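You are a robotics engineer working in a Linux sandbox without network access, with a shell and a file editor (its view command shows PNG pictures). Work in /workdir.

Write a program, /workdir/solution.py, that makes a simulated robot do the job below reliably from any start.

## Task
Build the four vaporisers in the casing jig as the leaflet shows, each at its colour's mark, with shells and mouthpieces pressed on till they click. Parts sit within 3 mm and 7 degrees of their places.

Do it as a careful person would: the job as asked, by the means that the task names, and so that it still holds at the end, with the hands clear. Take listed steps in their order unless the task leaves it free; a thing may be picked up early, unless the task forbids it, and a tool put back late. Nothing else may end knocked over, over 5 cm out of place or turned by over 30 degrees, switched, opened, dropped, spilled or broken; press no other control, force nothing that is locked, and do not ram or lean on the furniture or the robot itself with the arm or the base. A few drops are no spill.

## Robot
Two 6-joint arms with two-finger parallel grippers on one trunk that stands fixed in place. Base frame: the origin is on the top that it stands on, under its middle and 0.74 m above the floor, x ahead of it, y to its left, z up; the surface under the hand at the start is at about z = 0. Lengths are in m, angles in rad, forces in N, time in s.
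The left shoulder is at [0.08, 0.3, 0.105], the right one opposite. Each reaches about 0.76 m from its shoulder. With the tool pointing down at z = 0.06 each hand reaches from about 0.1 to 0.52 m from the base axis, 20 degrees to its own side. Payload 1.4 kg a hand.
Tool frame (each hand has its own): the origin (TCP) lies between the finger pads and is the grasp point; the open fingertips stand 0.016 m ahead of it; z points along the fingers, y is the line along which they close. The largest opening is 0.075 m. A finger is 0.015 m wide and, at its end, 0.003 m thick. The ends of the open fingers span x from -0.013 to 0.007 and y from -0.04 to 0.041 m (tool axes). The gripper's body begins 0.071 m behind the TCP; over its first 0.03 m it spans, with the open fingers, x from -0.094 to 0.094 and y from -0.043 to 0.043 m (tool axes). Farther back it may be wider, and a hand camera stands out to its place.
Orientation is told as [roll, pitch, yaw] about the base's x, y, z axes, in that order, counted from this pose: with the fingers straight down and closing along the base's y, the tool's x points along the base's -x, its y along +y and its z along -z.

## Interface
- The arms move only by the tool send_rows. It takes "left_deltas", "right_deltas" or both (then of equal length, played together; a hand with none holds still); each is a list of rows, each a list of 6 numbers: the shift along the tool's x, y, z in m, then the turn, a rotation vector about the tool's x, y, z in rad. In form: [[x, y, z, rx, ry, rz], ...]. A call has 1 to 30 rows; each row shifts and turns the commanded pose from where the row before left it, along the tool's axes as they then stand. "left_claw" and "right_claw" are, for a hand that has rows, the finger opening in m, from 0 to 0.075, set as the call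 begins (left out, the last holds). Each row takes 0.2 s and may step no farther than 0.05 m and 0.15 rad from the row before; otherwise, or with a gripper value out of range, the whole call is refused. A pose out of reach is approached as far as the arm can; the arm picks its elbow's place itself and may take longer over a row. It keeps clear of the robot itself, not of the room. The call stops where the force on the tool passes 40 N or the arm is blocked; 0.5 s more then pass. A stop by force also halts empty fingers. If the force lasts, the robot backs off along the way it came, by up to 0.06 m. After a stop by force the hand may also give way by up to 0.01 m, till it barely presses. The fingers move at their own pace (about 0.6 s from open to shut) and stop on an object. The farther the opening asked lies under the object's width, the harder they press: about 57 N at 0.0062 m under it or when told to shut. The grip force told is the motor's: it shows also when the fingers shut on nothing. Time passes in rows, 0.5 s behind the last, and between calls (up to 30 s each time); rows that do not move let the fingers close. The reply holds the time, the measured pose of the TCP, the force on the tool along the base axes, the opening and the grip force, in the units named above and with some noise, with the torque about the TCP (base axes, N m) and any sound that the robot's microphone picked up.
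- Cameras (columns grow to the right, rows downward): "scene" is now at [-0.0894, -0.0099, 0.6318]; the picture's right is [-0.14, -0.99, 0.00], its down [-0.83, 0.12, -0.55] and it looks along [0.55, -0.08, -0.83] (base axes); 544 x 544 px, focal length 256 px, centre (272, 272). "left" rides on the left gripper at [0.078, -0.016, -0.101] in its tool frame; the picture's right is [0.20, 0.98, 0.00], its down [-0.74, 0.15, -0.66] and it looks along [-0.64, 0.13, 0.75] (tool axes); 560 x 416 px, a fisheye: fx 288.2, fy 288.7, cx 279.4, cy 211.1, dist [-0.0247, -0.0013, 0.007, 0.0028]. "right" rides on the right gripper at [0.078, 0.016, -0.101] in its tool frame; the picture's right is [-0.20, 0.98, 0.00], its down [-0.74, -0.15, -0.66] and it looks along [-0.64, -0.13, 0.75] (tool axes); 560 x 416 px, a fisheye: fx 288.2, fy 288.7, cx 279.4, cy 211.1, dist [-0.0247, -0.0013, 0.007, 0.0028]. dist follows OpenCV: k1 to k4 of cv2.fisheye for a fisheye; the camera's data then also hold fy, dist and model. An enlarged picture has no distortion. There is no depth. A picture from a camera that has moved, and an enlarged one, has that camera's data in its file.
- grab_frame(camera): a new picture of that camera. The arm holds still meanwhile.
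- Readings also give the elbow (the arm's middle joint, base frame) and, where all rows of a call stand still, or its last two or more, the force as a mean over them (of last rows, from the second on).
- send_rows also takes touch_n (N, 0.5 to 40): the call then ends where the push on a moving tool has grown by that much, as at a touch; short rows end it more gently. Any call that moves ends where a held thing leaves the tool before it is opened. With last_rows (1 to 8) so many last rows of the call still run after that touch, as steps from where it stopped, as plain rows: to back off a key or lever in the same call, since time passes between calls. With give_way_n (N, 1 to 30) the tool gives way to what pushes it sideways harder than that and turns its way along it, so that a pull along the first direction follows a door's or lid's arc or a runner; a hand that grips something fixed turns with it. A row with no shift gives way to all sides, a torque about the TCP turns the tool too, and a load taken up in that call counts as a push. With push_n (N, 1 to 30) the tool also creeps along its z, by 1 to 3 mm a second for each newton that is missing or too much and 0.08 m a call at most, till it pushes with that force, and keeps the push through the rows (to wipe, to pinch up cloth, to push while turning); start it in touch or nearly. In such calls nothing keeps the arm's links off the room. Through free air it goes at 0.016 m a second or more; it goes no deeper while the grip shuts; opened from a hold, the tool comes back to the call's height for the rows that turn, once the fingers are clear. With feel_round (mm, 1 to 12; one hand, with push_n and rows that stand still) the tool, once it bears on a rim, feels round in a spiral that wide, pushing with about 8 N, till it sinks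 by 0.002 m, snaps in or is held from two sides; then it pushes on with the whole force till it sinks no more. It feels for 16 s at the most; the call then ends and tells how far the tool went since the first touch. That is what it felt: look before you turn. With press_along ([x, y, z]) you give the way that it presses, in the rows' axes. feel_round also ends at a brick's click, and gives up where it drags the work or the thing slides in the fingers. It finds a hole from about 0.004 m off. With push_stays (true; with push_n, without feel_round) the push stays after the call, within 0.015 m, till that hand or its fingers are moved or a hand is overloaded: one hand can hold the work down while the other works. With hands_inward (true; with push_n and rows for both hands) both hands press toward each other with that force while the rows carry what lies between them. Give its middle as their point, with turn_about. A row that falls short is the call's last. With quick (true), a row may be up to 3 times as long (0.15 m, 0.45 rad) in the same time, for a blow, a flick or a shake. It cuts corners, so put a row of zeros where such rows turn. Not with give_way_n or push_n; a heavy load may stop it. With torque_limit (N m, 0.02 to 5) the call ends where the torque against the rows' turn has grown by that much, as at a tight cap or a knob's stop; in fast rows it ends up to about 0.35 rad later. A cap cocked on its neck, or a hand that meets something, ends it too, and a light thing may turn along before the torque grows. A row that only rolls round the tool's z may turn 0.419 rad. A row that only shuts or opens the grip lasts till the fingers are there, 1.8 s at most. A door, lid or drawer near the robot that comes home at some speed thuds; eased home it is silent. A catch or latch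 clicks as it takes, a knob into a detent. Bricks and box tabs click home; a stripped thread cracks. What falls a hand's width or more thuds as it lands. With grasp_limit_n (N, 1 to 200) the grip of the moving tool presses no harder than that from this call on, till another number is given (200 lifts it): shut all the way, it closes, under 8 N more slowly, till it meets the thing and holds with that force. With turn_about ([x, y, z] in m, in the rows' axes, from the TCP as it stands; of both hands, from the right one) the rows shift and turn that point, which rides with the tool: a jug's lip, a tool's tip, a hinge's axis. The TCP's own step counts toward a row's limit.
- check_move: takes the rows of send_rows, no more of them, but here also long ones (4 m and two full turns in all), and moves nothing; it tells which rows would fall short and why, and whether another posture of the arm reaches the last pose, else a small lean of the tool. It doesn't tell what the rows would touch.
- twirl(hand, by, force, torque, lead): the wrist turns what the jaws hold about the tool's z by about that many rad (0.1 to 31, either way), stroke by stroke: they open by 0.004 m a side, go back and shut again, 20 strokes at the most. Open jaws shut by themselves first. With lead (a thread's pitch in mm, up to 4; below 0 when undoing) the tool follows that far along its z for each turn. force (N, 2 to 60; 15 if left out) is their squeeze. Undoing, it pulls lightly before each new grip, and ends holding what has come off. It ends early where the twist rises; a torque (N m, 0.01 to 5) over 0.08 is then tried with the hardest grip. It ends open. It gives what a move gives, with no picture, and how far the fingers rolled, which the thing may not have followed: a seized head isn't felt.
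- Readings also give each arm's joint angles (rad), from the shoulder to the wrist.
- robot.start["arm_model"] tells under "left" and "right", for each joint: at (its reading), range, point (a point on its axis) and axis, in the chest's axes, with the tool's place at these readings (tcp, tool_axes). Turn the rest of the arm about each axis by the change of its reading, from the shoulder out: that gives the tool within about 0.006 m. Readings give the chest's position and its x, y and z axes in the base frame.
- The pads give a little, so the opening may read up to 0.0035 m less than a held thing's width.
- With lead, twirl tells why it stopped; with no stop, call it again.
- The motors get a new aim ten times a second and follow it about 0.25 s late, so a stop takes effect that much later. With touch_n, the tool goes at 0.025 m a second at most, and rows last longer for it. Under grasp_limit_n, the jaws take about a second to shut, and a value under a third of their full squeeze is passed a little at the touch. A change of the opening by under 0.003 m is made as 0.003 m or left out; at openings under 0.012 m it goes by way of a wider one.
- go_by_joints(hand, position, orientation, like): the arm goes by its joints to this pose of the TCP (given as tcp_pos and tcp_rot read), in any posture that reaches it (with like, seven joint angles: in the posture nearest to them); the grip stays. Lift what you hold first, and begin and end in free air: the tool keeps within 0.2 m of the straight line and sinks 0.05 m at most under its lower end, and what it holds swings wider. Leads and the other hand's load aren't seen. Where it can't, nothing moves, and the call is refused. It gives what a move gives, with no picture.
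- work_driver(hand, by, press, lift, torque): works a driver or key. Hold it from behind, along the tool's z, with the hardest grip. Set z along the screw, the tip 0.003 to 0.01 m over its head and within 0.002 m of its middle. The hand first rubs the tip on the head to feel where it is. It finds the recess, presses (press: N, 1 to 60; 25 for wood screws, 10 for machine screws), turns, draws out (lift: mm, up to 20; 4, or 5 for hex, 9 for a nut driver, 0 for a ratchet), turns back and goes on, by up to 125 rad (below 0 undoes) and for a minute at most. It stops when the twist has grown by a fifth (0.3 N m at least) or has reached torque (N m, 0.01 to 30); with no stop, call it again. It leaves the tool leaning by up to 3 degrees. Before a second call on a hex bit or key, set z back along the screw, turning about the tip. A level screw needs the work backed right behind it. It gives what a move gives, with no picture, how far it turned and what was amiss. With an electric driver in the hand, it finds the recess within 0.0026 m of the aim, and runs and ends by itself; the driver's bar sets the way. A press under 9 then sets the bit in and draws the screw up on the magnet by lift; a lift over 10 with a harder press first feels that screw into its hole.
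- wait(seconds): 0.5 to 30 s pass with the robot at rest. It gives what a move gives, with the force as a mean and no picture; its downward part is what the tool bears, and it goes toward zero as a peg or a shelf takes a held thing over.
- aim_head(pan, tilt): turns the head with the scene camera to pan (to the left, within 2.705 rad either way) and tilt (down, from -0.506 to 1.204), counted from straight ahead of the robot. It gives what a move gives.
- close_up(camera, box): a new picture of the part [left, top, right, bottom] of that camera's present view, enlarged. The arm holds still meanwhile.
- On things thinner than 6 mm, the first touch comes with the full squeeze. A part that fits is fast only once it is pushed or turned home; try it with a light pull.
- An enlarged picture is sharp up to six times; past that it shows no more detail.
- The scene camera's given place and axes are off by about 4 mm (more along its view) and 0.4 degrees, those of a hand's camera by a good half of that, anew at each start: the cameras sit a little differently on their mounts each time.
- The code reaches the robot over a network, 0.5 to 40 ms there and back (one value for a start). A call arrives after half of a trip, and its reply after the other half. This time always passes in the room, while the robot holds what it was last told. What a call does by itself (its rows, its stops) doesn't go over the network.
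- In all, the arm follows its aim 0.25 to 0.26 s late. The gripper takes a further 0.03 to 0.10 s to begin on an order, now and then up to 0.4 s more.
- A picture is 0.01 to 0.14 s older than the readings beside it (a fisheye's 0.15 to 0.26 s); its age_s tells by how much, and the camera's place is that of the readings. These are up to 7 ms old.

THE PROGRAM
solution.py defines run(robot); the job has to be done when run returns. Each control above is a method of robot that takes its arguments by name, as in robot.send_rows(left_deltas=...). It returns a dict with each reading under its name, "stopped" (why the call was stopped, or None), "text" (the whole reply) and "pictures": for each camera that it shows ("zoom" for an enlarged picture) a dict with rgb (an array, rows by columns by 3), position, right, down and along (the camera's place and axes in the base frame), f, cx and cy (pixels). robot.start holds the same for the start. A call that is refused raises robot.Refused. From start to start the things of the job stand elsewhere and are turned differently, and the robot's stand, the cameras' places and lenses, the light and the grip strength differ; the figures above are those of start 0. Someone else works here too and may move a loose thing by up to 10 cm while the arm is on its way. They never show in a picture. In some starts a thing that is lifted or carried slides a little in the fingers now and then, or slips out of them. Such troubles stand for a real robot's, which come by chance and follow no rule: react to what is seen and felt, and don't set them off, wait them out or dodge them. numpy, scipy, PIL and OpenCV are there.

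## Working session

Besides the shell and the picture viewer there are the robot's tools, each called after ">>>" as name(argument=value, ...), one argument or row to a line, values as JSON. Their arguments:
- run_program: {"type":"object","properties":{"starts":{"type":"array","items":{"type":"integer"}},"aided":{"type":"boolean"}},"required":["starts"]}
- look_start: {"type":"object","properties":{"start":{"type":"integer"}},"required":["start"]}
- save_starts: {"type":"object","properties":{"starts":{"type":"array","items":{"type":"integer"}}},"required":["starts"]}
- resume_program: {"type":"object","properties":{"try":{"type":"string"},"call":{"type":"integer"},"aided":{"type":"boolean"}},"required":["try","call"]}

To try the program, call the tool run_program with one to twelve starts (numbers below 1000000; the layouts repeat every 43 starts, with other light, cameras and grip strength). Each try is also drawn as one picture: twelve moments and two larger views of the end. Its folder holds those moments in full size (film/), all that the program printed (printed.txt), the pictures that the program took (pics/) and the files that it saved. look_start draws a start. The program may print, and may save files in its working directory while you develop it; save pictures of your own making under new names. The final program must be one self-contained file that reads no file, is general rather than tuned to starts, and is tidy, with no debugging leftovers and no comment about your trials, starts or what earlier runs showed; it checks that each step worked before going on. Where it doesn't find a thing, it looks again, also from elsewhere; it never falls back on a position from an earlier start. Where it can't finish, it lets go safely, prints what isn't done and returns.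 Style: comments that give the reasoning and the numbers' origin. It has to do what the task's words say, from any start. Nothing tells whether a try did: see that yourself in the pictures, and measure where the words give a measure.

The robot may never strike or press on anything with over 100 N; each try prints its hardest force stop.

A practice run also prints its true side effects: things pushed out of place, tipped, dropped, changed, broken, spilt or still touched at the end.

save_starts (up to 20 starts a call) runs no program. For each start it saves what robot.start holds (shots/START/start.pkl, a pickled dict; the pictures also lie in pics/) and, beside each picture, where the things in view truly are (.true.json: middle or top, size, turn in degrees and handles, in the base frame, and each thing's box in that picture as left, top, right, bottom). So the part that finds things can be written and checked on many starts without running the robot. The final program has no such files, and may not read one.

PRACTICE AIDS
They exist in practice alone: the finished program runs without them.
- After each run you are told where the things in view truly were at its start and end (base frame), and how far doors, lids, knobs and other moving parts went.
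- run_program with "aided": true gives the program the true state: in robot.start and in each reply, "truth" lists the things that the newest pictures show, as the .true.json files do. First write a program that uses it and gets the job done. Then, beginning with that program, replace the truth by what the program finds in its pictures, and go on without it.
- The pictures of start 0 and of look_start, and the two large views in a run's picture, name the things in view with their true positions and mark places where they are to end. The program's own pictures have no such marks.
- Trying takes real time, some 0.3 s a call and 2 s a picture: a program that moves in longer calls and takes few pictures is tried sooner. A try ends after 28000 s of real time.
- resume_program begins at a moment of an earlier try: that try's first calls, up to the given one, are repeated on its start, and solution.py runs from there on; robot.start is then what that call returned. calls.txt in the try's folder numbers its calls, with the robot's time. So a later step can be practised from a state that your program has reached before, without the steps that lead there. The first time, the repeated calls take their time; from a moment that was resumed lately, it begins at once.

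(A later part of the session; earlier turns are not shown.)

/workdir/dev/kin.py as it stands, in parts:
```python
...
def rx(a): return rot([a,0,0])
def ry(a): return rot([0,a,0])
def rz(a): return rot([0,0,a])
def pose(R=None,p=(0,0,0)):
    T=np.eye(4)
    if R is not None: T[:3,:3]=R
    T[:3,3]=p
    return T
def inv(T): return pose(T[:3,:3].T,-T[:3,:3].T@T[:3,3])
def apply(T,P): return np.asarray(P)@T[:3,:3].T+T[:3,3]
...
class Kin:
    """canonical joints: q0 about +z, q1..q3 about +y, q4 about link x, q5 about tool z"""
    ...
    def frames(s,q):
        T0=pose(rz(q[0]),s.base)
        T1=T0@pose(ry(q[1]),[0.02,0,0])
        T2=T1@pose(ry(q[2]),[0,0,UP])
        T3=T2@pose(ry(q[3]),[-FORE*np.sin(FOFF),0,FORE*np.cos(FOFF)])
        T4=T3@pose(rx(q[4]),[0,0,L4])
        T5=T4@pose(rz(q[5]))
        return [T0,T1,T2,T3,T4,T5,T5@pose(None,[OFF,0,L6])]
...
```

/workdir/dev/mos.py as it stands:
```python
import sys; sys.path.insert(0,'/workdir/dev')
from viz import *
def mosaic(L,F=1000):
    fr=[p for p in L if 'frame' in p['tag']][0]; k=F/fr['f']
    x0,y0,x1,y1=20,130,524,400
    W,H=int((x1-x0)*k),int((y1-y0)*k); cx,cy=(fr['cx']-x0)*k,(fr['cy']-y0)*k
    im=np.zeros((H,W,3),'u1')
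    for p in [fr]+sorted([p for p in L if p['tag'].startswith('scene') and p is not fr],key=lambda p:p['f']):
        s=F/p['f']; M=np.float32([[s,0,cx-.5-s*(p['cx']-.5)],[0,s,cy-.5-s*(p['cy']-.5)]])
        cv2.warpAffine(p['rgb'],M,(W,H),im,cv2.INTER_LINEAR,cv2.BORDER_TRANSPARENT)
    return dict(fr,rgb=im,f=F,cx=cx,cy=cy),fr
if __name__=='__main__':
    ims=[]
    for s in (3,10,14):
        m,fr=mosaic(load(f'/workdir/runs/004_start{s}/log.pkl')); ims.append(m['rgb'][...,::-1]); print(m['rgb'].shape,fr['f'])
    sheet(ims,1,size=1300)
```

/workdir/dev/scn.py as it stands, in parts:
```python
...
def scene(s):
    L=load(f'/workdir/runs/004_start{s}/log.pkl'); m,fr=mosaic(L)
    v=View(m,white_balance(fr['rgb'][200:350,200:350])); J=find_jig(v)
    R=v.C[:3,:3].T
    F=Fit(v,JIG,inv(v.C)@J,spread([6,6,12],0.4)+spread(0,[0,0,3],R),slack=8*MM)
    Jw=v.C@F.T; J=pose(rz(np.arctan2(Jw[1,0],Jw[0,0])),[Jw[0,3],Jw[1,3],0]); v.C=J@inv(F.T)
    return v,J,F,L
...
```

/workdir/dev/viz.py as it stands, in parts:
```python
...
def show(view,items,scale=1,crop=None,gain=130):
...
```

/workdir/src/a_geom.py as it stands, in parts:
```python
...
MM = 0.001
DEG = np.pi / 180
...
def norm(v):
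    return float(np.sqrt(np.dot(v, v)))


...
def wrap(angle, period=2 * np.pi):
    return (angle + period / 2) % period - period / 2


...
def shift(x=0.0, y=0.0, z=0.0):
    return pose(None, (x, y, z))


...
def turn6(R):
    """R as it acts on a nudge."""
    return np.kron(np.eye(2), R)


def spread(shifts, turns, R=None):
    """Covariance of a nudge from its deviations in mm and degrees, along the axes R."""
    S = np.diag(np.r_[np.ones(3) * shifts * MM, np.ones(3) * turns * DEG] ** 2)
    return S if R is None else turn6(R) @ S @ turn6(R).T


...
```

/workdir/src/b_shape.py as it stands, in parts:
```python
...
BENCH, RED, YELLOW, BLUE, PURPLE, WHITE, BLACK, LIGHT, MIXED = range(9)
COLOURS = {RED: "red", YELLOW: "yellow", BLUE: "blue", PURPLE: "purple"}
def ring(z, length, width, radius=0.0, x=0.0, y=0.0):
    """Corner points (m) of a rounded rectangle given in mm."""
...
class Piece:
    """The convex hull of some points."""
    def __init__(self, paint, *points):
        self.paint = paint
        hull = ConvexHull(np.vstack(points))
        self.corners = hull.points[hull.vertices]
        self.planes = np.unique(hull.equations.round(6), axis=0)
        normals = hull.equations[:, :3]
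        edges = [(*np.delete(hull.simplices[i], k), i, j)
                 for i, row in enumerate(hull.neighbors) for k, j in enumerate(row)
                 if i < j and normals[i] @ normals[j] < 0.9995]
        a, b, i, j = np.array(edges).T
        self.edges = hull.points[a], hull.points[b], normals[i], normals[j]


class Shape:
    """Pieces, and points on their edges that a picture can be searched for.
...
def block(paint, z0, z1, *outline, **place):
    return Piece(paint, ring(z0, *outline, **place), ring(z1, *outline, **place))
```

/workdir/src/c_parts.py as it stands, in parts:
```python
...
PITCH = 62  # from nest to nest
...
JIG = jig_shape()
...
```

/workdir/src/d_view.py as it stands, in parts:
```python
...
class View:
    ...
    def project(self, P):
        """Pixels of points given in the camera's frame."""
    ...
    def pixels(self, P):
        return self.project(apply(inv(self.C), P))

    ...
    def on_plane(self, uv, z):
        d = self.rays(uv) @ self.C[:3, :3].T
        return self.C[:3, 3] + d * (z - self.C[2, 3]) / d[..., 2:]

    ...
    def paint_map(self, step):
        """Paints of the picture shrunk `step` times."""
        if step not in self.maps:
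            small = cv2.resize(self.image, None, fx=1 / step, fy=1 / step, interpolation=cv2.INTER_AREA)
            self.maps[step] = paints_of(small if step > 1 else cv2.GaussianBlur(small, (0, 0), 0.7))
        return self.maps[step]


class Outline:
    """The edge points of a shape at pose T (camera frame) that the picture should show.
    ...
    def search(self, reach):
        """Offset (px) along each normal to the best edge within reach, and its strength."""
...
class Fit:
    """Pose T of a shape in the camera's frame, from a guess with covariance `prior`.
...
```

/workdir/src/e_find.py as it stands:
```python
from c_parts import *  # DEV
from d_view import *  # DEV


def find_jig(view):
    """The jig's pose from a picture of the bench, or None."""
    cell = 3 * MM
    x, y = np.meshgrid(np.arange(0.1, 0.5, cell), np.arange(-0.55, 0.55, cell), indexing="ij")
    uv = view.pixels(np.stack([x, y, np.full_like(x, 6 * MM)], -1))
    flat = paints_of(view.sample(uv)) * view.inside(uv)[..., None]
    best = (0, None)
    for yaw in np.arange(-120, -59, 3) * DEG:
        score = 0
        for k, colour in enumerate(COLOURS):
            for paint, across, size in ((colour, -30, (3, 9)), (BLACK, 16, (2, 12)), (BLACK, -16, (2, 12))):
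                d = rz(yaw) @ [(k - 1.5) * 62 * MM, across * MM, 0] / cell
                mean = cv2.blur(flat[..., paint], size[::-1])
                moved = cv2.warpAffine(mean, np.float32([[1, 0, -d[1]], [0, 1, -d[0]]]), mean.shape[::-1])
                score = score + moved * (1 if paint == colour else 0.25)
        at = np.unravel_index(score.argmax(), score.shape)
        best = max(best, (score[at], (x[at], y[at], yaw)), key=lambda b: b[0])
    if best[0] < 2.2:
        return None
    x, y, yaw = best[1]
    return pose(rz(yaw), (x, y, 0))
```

View /tmp/m.png

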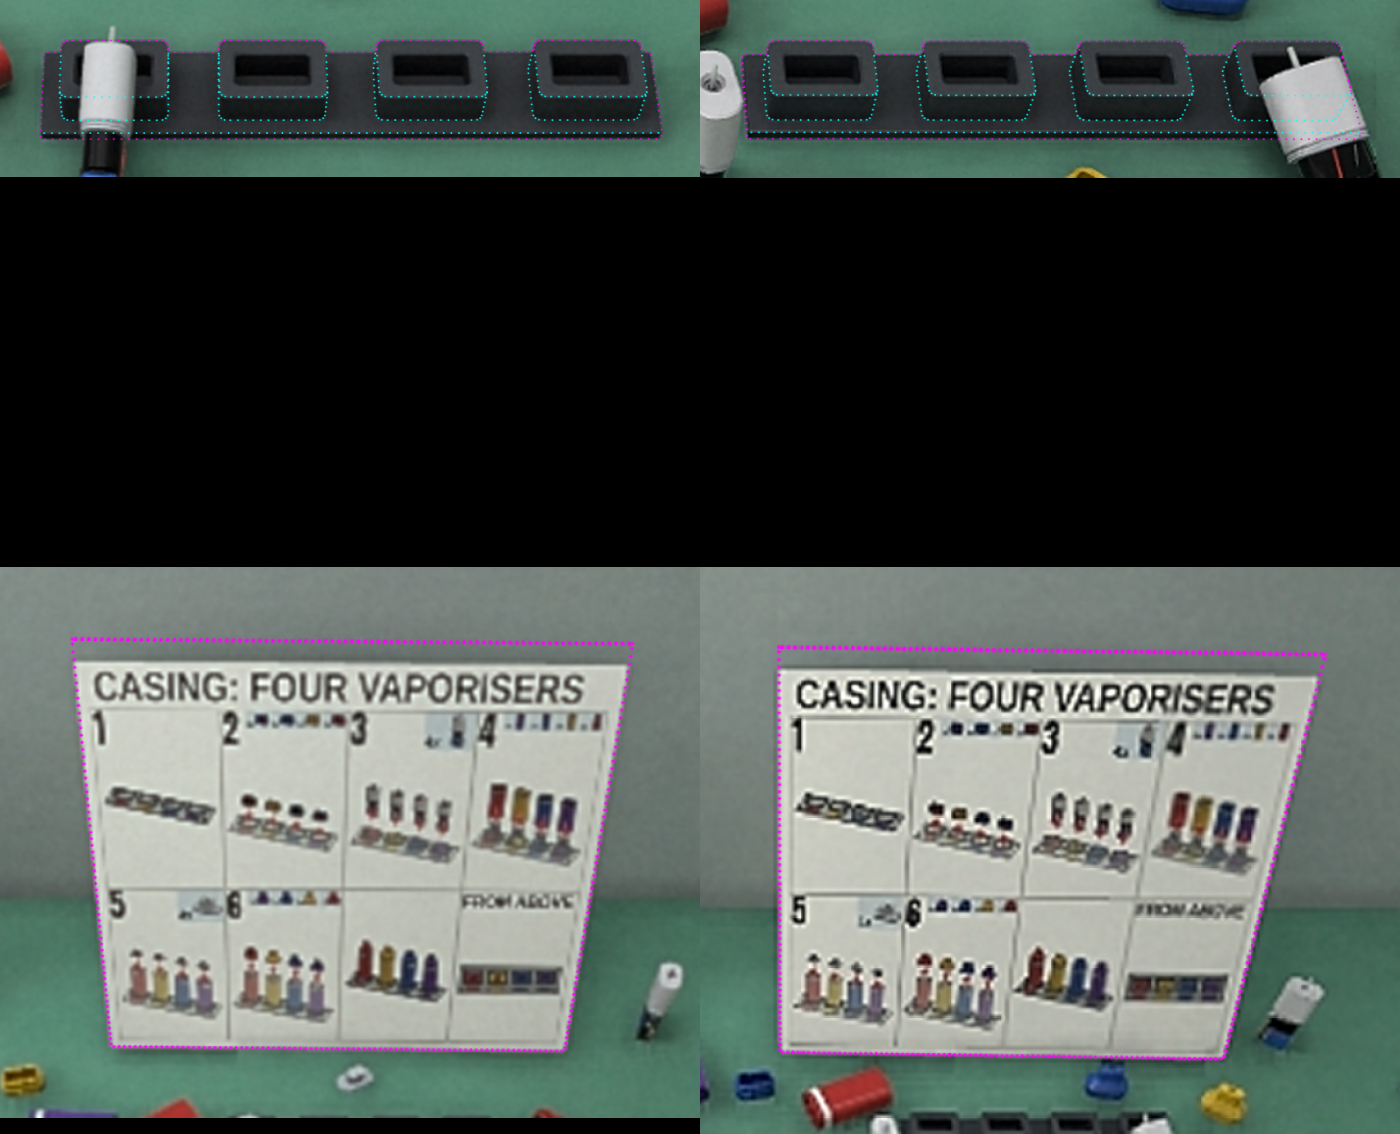

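```bash
cd /workdir
cat >> src/c_parts.py <<'E'


RACK = Shape([block(BLACK, 0, 4, 244, 40)]
             + [block(BLACK, 4, 20, 42, 28, 3, x=(k - 1.5) * PITCH) for k in range(4)], spacing=3 * MM)
LEAFLET = Shape([Piece(WHITE, ring(0, 424, 190, y=95), ring(258, 424, 4, y=152))], spacing=6 * MM)
LID_HANDLE = block(BLUE, 90, 111.3, 15.3, 55.2, 4)
LID = Shape([LID_HANDLE, block(MIXED, 0, 92, 118, 200)], spacing=6 * MM)


class Kind:
    """A kind of part: the height (mm) of its underside over the plate when built, and the
    ways it can lie as (turn from upright, how usual that is)."""

    def __init__(self, name, build, level, rests, symmetric=True):
        self.name, self.level, self.symmetric = name, level * MM, symmetric
        self.coloured = build not in (core_shape, seal_shape)
        self.shapes = {paint: build(paint) for paint in (COLOURS if self.coloured else [WHITE])}
        self.rests = [(np.eye(3), 1.0)] + rests


def sides(turn, degrees, usual):
    return [(turn(sign * degrees * DEG), usual) for sign in (1, -1)]


CAP = Kind("end cap", cap_shape, 0, [(rx(np.pi), 0.5), (rx(90 * DEG), 0.4)])
CORE = Kind("core", core_shape, 2, sides(rx, 86, 1) + sides(rx, 69, 0.9) + sides(ry, 86, 0.8)
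            + sides(ry, 67, 0.9), symmetric=False)
SHELL = Kind("shell", shell_shape, 9, [(rx(90 * DEG), 1), (ry(90 * DEG), 0.5), (rx(np.pi), 0.6)])
SEAL = Kind("top seal", seal_shape, 72.5, [(rx(np.pi), 0.4), (rx(110 * DEG), 0.5)])
MOUTHPIECE = Kind("mouthpiece", mouthpiece_shape, 77, [(rx(111 * DEG), 1), (rx(np.pi), 0.4)])
STEPS = (CAP, CORE, SHELL, SEAL, MOUTHPIECE)  # the leaflet's order


class Thing:
    """Something on the bench. T is its pose, None while it has not been found."""

    def __init__(self, name, shape, T=None, kind=None, paint=None):
        self.name, self.shape, self.T, self.kind, self.paint = name, shape, T, kind, paint

    @property
    def middle(self):
        return apply(self.T, self.shape.centre)


def new_parts():
    return [Thing(f"{COLOURS[colour]} {kind.name}" if kind.coloured else kind.name,
                  kind.shapes[colour if kind.coloured else WHITE], None, kind, colour if kind.coloured else WHITE)
            for kind in STEPS for colour in COLOURS]
E
cat >> src/e_find.py <<'E'


def locate(view, shape, guess, prior, others=(), slack=3 * MM, most=260):
    """A Fit with poses and covariance in the world's frame; its result is in `world`."""
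    back = inv(view.C)
    R = turn6(back[:3, :3])
    fit = Fit(view, shape, back @ guess, R @ prior @ R.T, [(o.shape, back @ o.T) for o in others], slack, most=most)
    fit.world = view.C @ fit.T
    return fit


def draw(canvas, view, shape, T, step, corner=(0, 0), label=None):
    """Paints a shape at world pose T into a picture shrunk `step` times, far pieces first."""
    M = inv(view.C) @ T
    eye = inv(M)[:3, 3]
    for piece in sorted(shape.pieces, key=lambda p: -(abs(eye[2] - np.clip(eye[2], *p.span))
                                                      + 0.01 * norm(eye - p.middle))):
        P = apply(M, piece.corners)
        if P[:, 2].min() > 0.01:
            uv = (view.project(P) + 0.5) / step - 0.5 - corner
            hull = cv2.convexHull(np.clip(uv * 16, -1e6, 1e6).astype(np.int32))
            cv2.fillConvexPoly(canvas, hull, int(piece.paint if label is None else label), cv2.LINE_8, 4)


def resting(shape, R, xy, floor=0.0):
    """The pose with turn R that has its middle over xy and its lowest corner on the floor."""
    return pose(R, (*(xy - (R @ shape.centre)[:2]), floor - (shape.corners @ R[2]).min()))


class Search:
    """Looks for parts in a view, by what they would add to a drawing of the things known.

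    Each patch of paint that the drawing lacks is compared with every way a missing part
    can lie. The best few are fitted to the edges, and the one that explains most is kept.
    `flat` things lie under parts; `screens` may hide them; `zone` tells where parts can be.
    """

    def __init__(self, view, flat, screens, zone, distance):
        self.view, self.flat, self.screens, self.zone = view, list(flat), list(screens), zone
        self.step = max(1, round(1.3 * MM * view.f[0] / distance))
        self.paints = view.paint_map(self.step)
        self.parts = []

    def gains(self):
        """For each paint, what a pixel gains by being drawn in it instead of as it is."""
        view, size = self.view, self.paints.shape[:2]
        labels, front, blind = (np.zeros(size, np.uint8) for _ in range(3))
        for thing in self.flat + sorted(self.parts, key=lambda t: -norm(t.middle - view.C[:3, 3])):
            draw(labels, view, thing.shape, thing.T, self.step)
        for things, canvas in ((self.parts, front), (self.screens, blind)):
            for thing in things:
                draw(canvas, view, thing.shape, thing.T, self.step, label=1)
        now = np.take_along_axis(self.paints, np.where(labels == MIXED, BLACK, labels)[..., None], 2)
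        gain = self.paints[..., :LIGHT] - now
        # Where a known part is drawn, a new one may as well lie behind it.
        gain[front > 0] = np.maximum(gain[front > 0], -0.15)
        gain[blind > 0] = np.minimum(gain[blind > 0], 0) * 0.3
        return gain

    def patches(self, gain, paint):
        """Box, area and middle on the bench of each unexplained patch of a paint."""
        mask = cv2.morphologyEx((gain[..., paint] > 0.5).astype(np.uint8), cv2.MORPH_OPEN, np.ones((3, 3)))
        _, _, stats, centres = cv2.connectedComponentsWithStats(mask)
        for (x, y, w, h, area), centre in zip(stats[1:], centres[1:]):
            P = self.view.on_plane((centre + 0.5) * self.step - 0.5, 15 * MM)
            pixel = norm(P - self.view.C[:3, 3]) * self.step / self.view.f[0]
            if 50 < area * (pixel / MM) ** 2 < 9000 and self.zone(P):
                yield (x, y, w, h), area, pixel

    def template(self, shape, T):
        """A small drawing of the shape, and where its corner lies."""
        uv = (self.view.pixels(apply(T, shape.corners)) + 0.5) / self.step - 0.5
        corner = np.floor(uv.min(0)).astype(int) - 3
        size = np.minimum(np.ceil(uv.max(0)).astype(int) + 4 - corner, 400)
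        canvas = np.zeros(size[::-1], np.uint8)
        draw(canvas, self.view, shape, T, self.step, corner)
        return canvas, corner

    @staticmethod
    def window(gain, corner, size):
        out = np.zeros((size[1], size[0], gain.shape[2]), np.float32)
        low, high = np.maximum(corner, 0), np.minimum(corner + size, gain.shape[1::-1])
        if (high > low).all():
            (a, b), (c, d) = low - corner, high - corner
            out[b:d, a:c] = gain[low[1]:high[1], low[0]:high[0]]
        return out

    def scores(self, gain, part, canvas, low, size):
        """The gain of a drawing at each place in a window, less the same paint just outside it."""
        area = self.window(gain, low, size)
        rim = cv2.dilate((canvas > 0).astype(np.uint8), np.ones((5, 5))) > (canvas > 0)
        layers = [(np.maximum(area[..., part.paint], 0), -0.6 * rim)]
        layers += [(area[..., BLACK if p == MIXED else p], (canvas == p) * (0.3 if p == MIXED else 1))
                   for p in set(part.shape.paints)]
        return sum(cv2.matchTemplate(np.ascontiguousarray(a), b.astype(np.float32), cv2.TM_CCORR) for a, b in layers)

    def guesses(self, gain, part, box, area):
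        """The best place and heading for each way the part can lie on a patch."""
        view, shape = self.view, part.shape
        centre = (np.array(box[:2]) + np.array(box[2:]) / 2) * self.step
        for rest, usual in part.kind.rests:
            half = part.kind.symmetric and abs(rest[2, 2]) > 0.99
            height = resting(shape, rest, np.zeros(2))[2, 3] + (rest @ shape.centre)[2]
            xy = view.on_plane(centre, height)[:2]
            found = []
            for yaw in np.arange(0, 180 if half else 360, 15) * DEG:
                T = resting(shape, rz(yaw) @ rest, xy)
                canvas, corner = self.template(shape, T)
                if (canvas == part.paint).sum() > 5 * area:
                    continue
                v, u = np.nonzero(canvas == part.paint)
                if len(u) == 0:
                    continue
                # Slide it so that its main paint covers the patch, or any piece of a larger one.
                play = np.abs(np.array(box[2:]) - (np.ptp(u), np.ptp(v))) // 2 + 4
                low = np.array(box[:2]) + np.array(box[2:]) // 2 - ((u.min() + u.max()) // 2, (v.min() + v.max()) // 2) - play
                scores = self.scores(gain, part, canvas, low, 2 * play + canvas.shape[::-1])
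                _, score, _, at = cv2.minMaxLoc(scores)
                moved = view.on_plane(centre + (low + at - corner) * self.step, height)[:2]
                found.append((score * (0.9 + 0.1 * usual), yaw, usual, resting(shape, rz(yaw) @ rest, moved)))
            found.sort(key=lambda f: -f[0])
            other = [f for f in found if abs(wrap(f[1] - found[0][1], np.pi if half else 2 * np.pi)) > 50 * DEG]
            for score, _, usual, T in found[:1] + other[:1]:
                yield score, part, usual, T

    def judge(self, gain, part, usual, T):
        """Fits a guess to the edges; returns its worth, the share of its outline found, its pose."""
        near = [t for t in self.flat + self.parts + self.screens
                if t in self.screens or norm(t.middle - T[:3, 3]) < t.shape.radius + 0.15]
        loose = 7 if part.kind is CORE and T[2, 2] < 0.9 else 1
        fit = locate(self.view, part.shape, T, spread([4, 4, loose * 0.6], [loose, loose, 10]), near, 4 * MM, 120)
        canvas, corner = self.template(part.shape, fit.world)
        score = float(self.scores(gain, part, canvas, corner, np.array(canvas.shape[::-1]))[0, 0])
        back = inv(self.view.C)
        lines = Outline(self.view, part.shape, fit.T, [(t.shape, back @ t.T) for t in near], 150, creases=True)
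        inner = lines.search(2)[1][lines.sign == 0] if len(lines) else []
        detail = np.mean(inner) if len(inner) > 8 else 0.4
        worth = score * (0.4 + 0.6 * fit.support) * (0.85 + 0.3 * detail) * (0.8 + 0.2 * usual)
        return worth, score / max((canvas > 0).sum(), 1), fit.support, fit.world

    def run(self, missing, known=()):
        """Gives each missing part that is seen its pose; returns those parts."""
        self.parts, missing, tried, found = list(known), list(missing), {}, []
        while missing:
            gain, options = self.gains(), []
            for paint in {part.paint for part in missing}:
                kinds = list({p.kind: p for p in missing if p.paint == paint}.values())
                for box, area, pixel in self.patches(gain, paint):
                    key = (paint, *box, area)
                    if key not in tried:
                        guesses = sorted((g for p in kinds for g in self.guesses(gain, p, box, area)), key=lambda g: -g[0])
                        tried[key] = [(*self.judge(gain, *g[1:]), g[1].kind) for g in guesses[:7]
                                      if g[0] > max(0.72 * guesses[0][0], 0.25 * area)]
                    options += [(worth * pixel ** 2 * share, key, T, p) for worth, share, support, T, kind in tried[key]
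                                for p in kinds if p.kind is kind and share > 0.22 and support > 0.5
                                and self.zone(apply(T, p.shape.centre))]
            if not options:
                break
            # A patch goes to its best reading. Cores come first, as their batteries are blue too.
            _, key, T, part = max(options, key=lambda o: (o[3].kind is CORE, o[0]))
            self.log.append((part.name, key, tried[key]))  # DEV
            part.T = T
            tried[key] = []
            missing.remove(part)
            self.parts.append(part)
            found.append(part)
        return found
    log = []  # DEV
E
python3 - <<'E'
s=open('/workdir/src/b_shape.py').read()
s=s.replace("        self.planes = np.unique(hull.equations.round(6), axis=0)\n","        self.middle, self.span = self.corners.mean(0), (self.corners[:, 2].min(), self.corners[:, 2].max())\n        self.planes = np.unique(hull.equations.round(6), axis=0)\n")
open('/workdir/src/b_shape.py','w').write(s)
E
cat > dev/dettest.py <<'E'
import sys; sys.path.insert(0,'/workdir/dev')
from scn import *
import kin
def arm_things(q=[0,-0.45,1.3,0.9,0,0]):
    out=[]
    for h in ('left','right'):
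        k=kin.Kin(h); F=k.frames(np.array(q,float))
        out.append(Thing('base',Shape([block(MIXED,0,140,85,85,20,x=10)],spacing=1),shift(*k.base[:2],0)))
        out.append(Thing('upper',Shape([block(MIXED,-30,300,75,80,15)],spacing=1),F[1]))
    out.append(Thing('pole',Shape([block(MIXED,0,40,108,108,53),block(MIXED,40,450,64,64,8,x=-10)],spacing=1),shift(0.004,0,0)))
    return out
def detect(s):
    v,J,F,L=scene(s); t0=time.time()
    flat=[Thing('jig',JIG,J),Thing('rack',RACK,locate(v,RACK,J@shift(0,0.114),spread([15,15,.5],[.1,.1,4]),slack=30*MM).world),
      Thing('leaflet',LEAFLET,J@shift(0,0.22))]
    def zone(P):
        x,y,_=apply(inv(J),P); return -0.37<x<0.52 and y<(0.225 if abs(x)<0.21 else 0.4) and P[0]>-0.05
    S=Search(v,flat,arm_things(),zone,0.75); S.log.clear(); parts=new_parts(); found=S.run(parts)
    return v,J,L,S,parts,time.time()-t0
if __name__=='__main__':
  out={}
  for s in [int(a) for a in sys.argv[1:]]:
    v,J,L,S,parts,dt=detect(s)
    truth={}
    for p in L:
        for o in p['truth'] or []: truth[tuple(o['centre'])]=o
    print('start',s,'found',sum(p.T is not None for p in parts),'truth',len(truth),'time %.1f'%dt,'missing',[p.name for p in parts if p.T is None])
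    D=[];used=set()
    for c,o in truth.items():
        cand=[p for p in parts if p.T is not None and o['name'].endswith(p.name)]
        if not cand: print('   no',o['name'],c); continue
        p=min(cand,key=lambda p:norm(p.middle-c)); D.append((o,p,p.middle-c)); used.add(p)
    off=np.median([d[2] for d in D],0)
    for o,p,d in D:
        tilt=np.arccos(np.clip(p.T[2,2],-1,1))/DEG; yaw=np.arctan2(p.T[1,0],p.T[0,0])/DEG; dy=wrap(yaw-o['yaw'],180 if p.kind.symmetric else 360)
        if norm(d-off)>5*MM or abs(tilt-o['tilt'])>7 or abs(dy)>8: print('   ',o['name'],o['centre'],((d-off)/MM).round(1),'tilt',o['tilt'],round(tilt),'dyaw',round(dy))
    print('    off',(off/MM).round(1),'extra',[(p.name,p.middle.round(3)) for p in parts if p.T is not None and p not in used])
    im=show(v,[(p.shape,inv(v.C)@p.T) for p in parts if p.T is not None]); cv2.imwrite(f'/tmp/det{s}.png',im)
    pickle.dump(dict(J=J,rack=S.flat[1].T,parts=[p.T for p in parts]),open(f'/tmp/lay{s}.pkl','wb'))
E
export OMP_NUM_THREADS=1 OPENBLAS_NUM_THREADS=1; (python3 dev/dettest.py 0 1 2 3 5 6 > /tmp/o1 2>&1 & python3 dev/dettest.py 7 10 11 12 13 14 > /tmp/o2 2>&1; wait; cat /tmp/o1 /tmp/o2)
```

```text
start 0 found 19 truth 16 time 13.4 missing ['purple end cap']
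   no purple end cap (0.085, -0.011, 0.009)
    padded core [0.332, 0.035, 0.028] [-0.4  0.8 -0.3] tilt 67 67 dyaw 10
    top seal [0.137, 0.041, 0.007] [  19.  -203.2    0.2] tilt 0 2 dyaw 27
    blue end cap [0.142, -0.107, 0.009] [-0.9  2.6  3. ] tilt 0 91 dyaw 0
    off [ 1.3 -0.9 -0.2] extra [('blue shell', array([0.196, 0.119, 0.011])), ('purple shell', array([0.368, 0.187, 0.011])), ('top seal', array([ 0.25 , -0.155,  0.007])), ('blue mouthpiece', array([ 0.306, -0.236,  0.009])), ('purple mouthpiece', array([ 0.234, -0.405,  0.01 ]))]
start 1 found 18 truth 16 time 14.9 missing ['red end cap', 'core']
   no red end cap (0.127, 0.029, 0.009)
    padded core [0.384, 0.042, 0.028] [-4.8 -1.  12. ] tilt 66 4 dyaw 0
    top seal [0.186, -0.061, 0.007] [113.7 -43.8   0. ] tilt 0 179 dyaw -67
    padded core [0.191, -0.017, 0.04] [188.2  58.    0. ] tilt 0 4 dyaw -12
    top seal [0.127, -0.069, 0.007] [  46.1 -145.     0.1] tilt 0 2 dyaw 32
    off [ 3.9  1.8 -0.1] extra [('blue shell', array([0.322, 0.167, 0.036])), ('purple shell', array([0.468, 0.232, 0.012])), ('top seal', array([0.308, 0.023, 0.007])), ('blue mouthpiece', array([ 0.405, -0.203,  0.01 ])), ('purple mouthpiece', array([ 0.358, -0.175,  0.009]))]
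start 2 found 18 truth 16 time 13.6 missing ['yellow end cap', 'purple end cap']
   no yellow end cap (0.174, 0.008, 0.009)
   no purple end cap (0.206, 0.089, 0.009)
    red end cap [0.435, 0.343, 0.009] [ -22.6 -495.8   -0.3] tilt 0 0 dyaw -10
    blue end cap [0.354, 0.126, 0.009] [-6.  -2.8  3.1] tilt 0 89 dyaw 3
    top seal [0.112, -0.008, 0.007] [196.4 141.8  -0. ] tilt 0 110 dyaw 32
    padded core [0.263, 0.085, 0.046] [-41.3  90.2  -5.9] tilt 0 1 dyaw -165
    red mouthpiece [0.413, -0.15, 0.01] [ 21.1 491.    0. ] tilt 111 112 dyaw -10
    off [ 3.6  2.8 -0.2] extra [('core', array([0.033, 0.364, 0.018])), ('blue shell', array([0.352, 0.219, 0.012])), ('purple shell', array([0.355, 0.355, 0.011])), ('blue mouthpiece', array([ 0.309, -0.13 ,  0.01 ])), ('purple mouthpiece', array([ 0.264, -0.209,  0.009]))]
start 3 found 17 truth 16 time 14.3 missing ['red end cap', 'purple end cap', 'blue shell']
   no red end cap (0.242, 0.093, 0.009)
   no purple end cap (0.072, 0.077, 0.009)
   no blue shell (0.231, -0.021, 0.012)
    off [ 0.   2.  -0.1] extra [('purple shell', array([0.489, 0.116, 0.01 ])), ('top seal', array([ 0.3  , -0.296,  0.007])), ('blue mouthpiece', array([ 0.47 , -0.277,  0.016])), ('purple mouthpiece', array([ 0.332, -0.576,  0.009]))]
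start 5 found 16 truth 16 time 12.2 missing ['red end cap', 'blue end cap', 'purple end cap', 'core']
   no red end cap (0.087, 0.09, 0.009)
   no blue end cap (0.114, -0.089, 0.009)
   no purple end cap (0.201, -0.11, 0.009)
    padded core [0.269, -0.09, 0.046] [140.   90.   -5.7] tilt 0 0 dyaw -37
    top seal [0.111, -0.414, 0.007] [94.  17.8  0.1] tilt 0 2 dyaw 16
    off [ 1.9 -0.3 -0.3] extra [('blue shell', array([ 0.368, -0.128,  0.036])), ('purple shell', array([ 0.479, -0.003,  0.012])), ('top seal', array([ 0.3  , -0.302,  0.007])), ('blue mouthpiece', array([ 0.256, -0.441,  0.015])), ('purple mouthpiece', array([ 0.38 , -0.386,  0.009]))]
start 6 found 18 truth 16 time 14.0 missing ['purple end cap', 'core']
   no purple end cap (0.152, 0.049, 0.009)
    padded core [0.124, 0.0, 0.04] [ 33.1 114.8 -27.4] tilt 0 86 dyaw -64
    off [ 0.3  0.6 -0.2] extra [('blue shell', array([0.31 , 0.113, 0.011])), ('purple shell', array([0.43 , 0.295, 0.012])), ('blue mouthpiece', array([ 0.299, -0.129,  0.009])), ('purple mouthpiece', array([ 0.188, -0.206,  0.009]))]
start 7 found 17 truth 16 time 13.2 missing ['purple end cap', 'core', 'core']
   no purple end cap (0.186, -0.016, 0.009)
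    padded core [0.214, 0.076, 0.009] [-17.  39.  31.] tilt 86 0 dyaw -147
    blue end cap [0.167, 0.293, 0.009] [ 0.  -2.5  2.9] tilt 0 92 dyaw 1
    padded core [0.17, -0.088, 0.04] [ 27. 203.   0.] tilt 0 0 dyaw 111
    padded core [0.182, 0.043, 0.04] [15. 72.  0.] tilt 0 0 dyaw -61
    off [-4.6  3.6 -0.1] extra [('core', array([0.026, 0.356, 0.023])), ('blue shell', array([0.26 , 0.345, 0.012])), ('purple shell', array([0.48 , 0.356, 0.011])), ('blue mouthpiece', array([ 0.353, -0.129,  0.01 ])), ('purple mouthpiece', array([ 0.381, -0.26 ,  0.01 ]))]
start 10 found 14 truth 16 time 12.6 missing ['red end cap', 'yellow end cap', 'blue end cap', 'core', 'top seal', 'top seal']
   no red end cap (0.093, 0.033, 0.009)
   no yellow end cap (0.138, 0.107, 0.009)
   no blue end cap (0.224, 0.202, 0.009)
    top seal [0.157, -0.03, 0.007] [151.4 164.    0.1] tilt 0 110 dyaw -71
    padded core [0.267, -0.021, 0.046] [ 83.3  63.  -32.5] tilt 0 77 dyaw -61
    top seal [0.199, 0.019, 0.007] [109.4 115.    0.1] tilt 0 110 dyaw -14
    top seal [0.227, 0.108, 0.007] [81.4 26.   0.1] tilt 0 110 dyaw -65
    off [-0.7 -3.4 -0.2] extra [('blue shell', array([0.351, 0.242, 0.012])), ('purple shell', array([0.446, 0.28 , 0.012])), ('blue mouthpiece', array([0.22 , 0.197, 0.016])), ('purple mouthpiece', array([ 0.306, -0.259,  0.015]))]
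start 11 found 16 truth 16 time 11.0 missing ['red end cap', 'purple end cap', 'top seal', 'top seal']
   no red end cap (0.153, 0.065, 0.009)
   no purple end cap (0.182, -0.085, 0.009)
    top seal [0.097, 0.062, 0.007] [ 151.  -166.4    0. ] tilt 0 179 dyaw 14
    top seal [0.133, 0.002, 0.007] [ 115.  -106.4    0. ] tilt 0 179 dyaw 76
    top seal [0.114, -0.05, 0.007] [134.  -54.4   0. ] tilt 0 179 dyaw -43
    off [-3.  -4.  -0.2] extra [('blue shell', array([0.301, 0.158, 0.011])), ('purple shell', array([0.458, 0.292, 0.011])), ('blue mouthpiece', array([ 0.25 , -0.252,  0.009])), ('purple mouthpiece', array([ 0.328, -0.35 ,  0.01 ]))]
start 12 found 18 truth 16 time 13.4 missing ['yellow end cap', 'core']
   no yellow end cap (0.214, 0.087, 0.009)
    red end cap [0.26, 0.405, 0.009] [ 216.5 -486.6   -0.4] tilt 0 0 dyaw 3
    top seal [0.143, 0.056, 0.007] [ 64.  108.2   0.2] tilt 0 1 dyaw 85
    padded core [0.133, -0.037, 0.04] [183.8 -61.7   0. ] tilt 0 0 dyaw -171
    top seal [0.219, -0.029, 0.007] [ 79.6 151.7  -0. ] tilt 0 179 dyaw 39
    red mouthpiece [0.468, -0.083, 0.01] [-207.   485.2   -0.1] tilt 111 112 dyaw -4
    off [-2.1 -1.8 -0.1] extra [('blue shell', array([0.368, 0.302, 0.036])), ('purple shell', array([0.406, 0.402, 0.012])), ('top seal', array([0.296, 0.177, 0.007])), ('blue mouthpiece', array([ 0.357, -0.038,  0.01 ])), ('purple mouthpiece', array([ 0.414, -0.233,  0.01 ]))]
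start 13 found 15 truth 16 time 12.2 missing ['yellow end cap', 'blue end cap', 'core', 'core', 'blue shell']
   no yellow end cap (0.12, 0.063, 0.009)
   no blue end cap (0.133, -0.004, 0.009)
    padded core [0.286, 0.071, 0.04] [  44.5 -259.1  -11.4] tilt 0 67 dyaw -2
    purple end cap [0.159, -0.147, 0.009] [-4.3  2.5  2.7] tilt 0 92 dyaw 0
    padded core [0.116, -0.081, 0.04] [ 214.5 -107.1  -11.4] tilt 0 67 dyaw 164
    off [ 2.5  2.  -0.3] extra [('purple shell', array([0.314, 0.21 , 0.01 ])), ('blue mouthpiece', array([ 0.289, -0.271,  0.011])), ('purple mouthpiece', array([ 0.196, -0.31 ,  0.009]))]
start 14 found 16 truth 16 time 13.2 missing ['yellow end cap', 'blue end cap', 'core', 'blue mouthpiece']
   no yellow end cap (0.157, 0.335, 0.009)
   no blue end cap (0.108, 0.083, 0.009)
    red end cap [0.328, 0.358, 0.009] [  13.  -462.8   -0.3] tilt 0 0 dyaw -78
    padded core [0.264, 0.194, 0.046] [-103.9  -67.    -5.9] tilt 0 1 dyaw -138
    purple end cap [0.36, 0.161, 0.009] [-5.4 -2.6  2.9] tilt 0 90 dyaw 2
    top seal [0.204, 0.065, 0.007] [105.   57.3  -0. ] tilt 0 110 dyaw 13
    red mouthpiece [0.342, -0.105, 0.01] [-17.1 464.6  -0.5] tilt 111 113 dyaw 80
    off [-2.1  3.3 -0.2] extra [('blue shell', array([0.372, 0.288, 0.036])), ('purple shell', array([0.563, 0.383, 0.011])), ('purple mouthpiece', array([ 0.235, -0.13 ,  0.009]))]
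```

```bash
cd /workdir && sed -i "s/,block(MIXED,40,450,64,64,8,x=-10)//" dev/dettest.py && export OMP_NUM_THREADS=1 OPENBLAS_NUM_THREADS=1; sed -i "s/,'extra',.*$/)/" dev/dettest.py; (python3 dev/dettest.py 0 1 2 3 5 6 > /tmp/o1 2>&1 & python3 dev/dettest.py 7 10 11 12 13 14 > /tmp/o2 2>&1; wait; cat /tmp/o1 /tmp/o2); python3 -c "
import cv2,numpy as np
ims=[cv2.imread(f'/tmp/det{s}.png') for s in (2,10,14)]
ims=[i[int(i.shape[0]*.25):int(i.shape[0]*.85),int(i.shape[1]*.15):int(i.shape[1]*.8)] for i in ims]
ims=[cv2.resize(i,(1400,int(1400*i.shape[0]/i.shape[1]))) for i in ims]
cv2.imwrite('/tmp/m.png',np.vstack(ims))"
```

```text
start 0 found 20 truth 16 time 16.2 missing []
    padded core [0.332, 0.035, 0.028] [-0.3  0.8 -0.2] tilt 67 67 dyaw 10
    off [ 1.3 -0.9 -0.2]
start 1 found 20 truth 16 time 17.0 missing []
    padded core [0.384, 0.042, 0.028] [-4.6 -1.2 12.1] tilt 66 4 dyaw 0
    off [ 3.7  1.9 -0.2]
start 2 found 20 truth 16 time 18.0 missing []
    red end cap [0.435, 0.343, 0.009] [ -22.7 -495.6   -0.3] tilt 0 0 dyaw -10
    blue end cap [0.354, 0.126, 0.009] [-6.1 -2.5  3.2] tilt 0 89 dyaw 3
    padded core [0.263, 0.085, 0.046] [ 3.  -0.6 -5.8] tilt 0 2 dyaw -179
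    red mouthpiece [0.413, -0.15, 0.01] [ 21.  491.2   0.1] tilt 111 112 dyaw -10
    off [ 3.7  2.6 -0.2]
start 3 found 20 truth 16 time 18.0 missing []
    off [ 0.   2.  -0.3]
start 5 found 20 truth 16 time 15.4 missing []
    padded core [0.269, -0.09, 0.046] [ 4.  -1.6 -5.6] tilt 0 2 dyaw -3
    top seal [0.111, -0.414, 0.007] [93.7 17.9  0.2] tilt 0 2 dyaw 16
    purple end cap [0.201, -0.11, 0.009] [-4.7  1.6  3.4] tilt 0 90 dyaw -3
    off [ 2.2 -0.4 -0.4]
start 6 found 20 truth 16 time 17.6 missing []
    off [-0.3  0.5 -0.2]
start 7 found 20 truth 16 time 15.8 missing []
    blue end cap [0.167, 0.293, 0.009] [-0.1 -2.4  2.9] tilt 0 92 dyaw 1
    off [-4.5  3.4 -0.1]
start 10 found 18 truth 16 time 16.7 missing ['blue end cap', 'core']
   no blue end cap (0.224, 0.202, 0.009)
    padded core [0.267, -0.021, 0.046] [ 83.9  63.1 -32.2] tilt 0 77 dyaw -61
    off [-1.3 -3.5 -0.5]
start 11 found 20 truth 16 time 15.6 missing []
    off [-3.  -3.2 -0.2]
start 12 found 20 truth 16 time 16.4 missing []
    red end cap [0.26, 0.405, 0.009] [ 216.1 -486.2   -0.4] tilt 0 0 dyaw 3
    red mouthpiece [0.468, -0.083, 0.01] [-207.4  485.5   -0.1] tilt 111 112 dyaw -4
    off [-1.7 -2.2 -0.1]
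start 13 found 20 truth 16 time 17.5 missing []
    purple end cap [0.159, -0.147, 0.009] [-3.2  2.5  2.6] tilt 0 92 dyaw 0
    off [ 1.4  2.  -0.3]
start 14 found 18 truth 16 time 15.6 missing ['yellow end cap', 'core']
   no yellow end cap (0.157, 0.335, 0.009)
    red end cap [0.328, 0.358, 0.009] [  13.1 -462.7   -0.3] tilt 0 0 dyaw -78
    padded core [0.264, 0.194, 0.046] [-103.8  -67.    -5.9] tilt 0 1 dyaw -138
    purple end cap [0.36, 0.161, 0.009] [-5.3 -2.6  2.9] tilt 0 90 dyaw 2
    red mouthpiece [0.342, -0.105, 0.01] [-17.1 464.6  -0.5] tilt 111 113 dyaw 80
    off [-2.1  3.2 -0.2]
```

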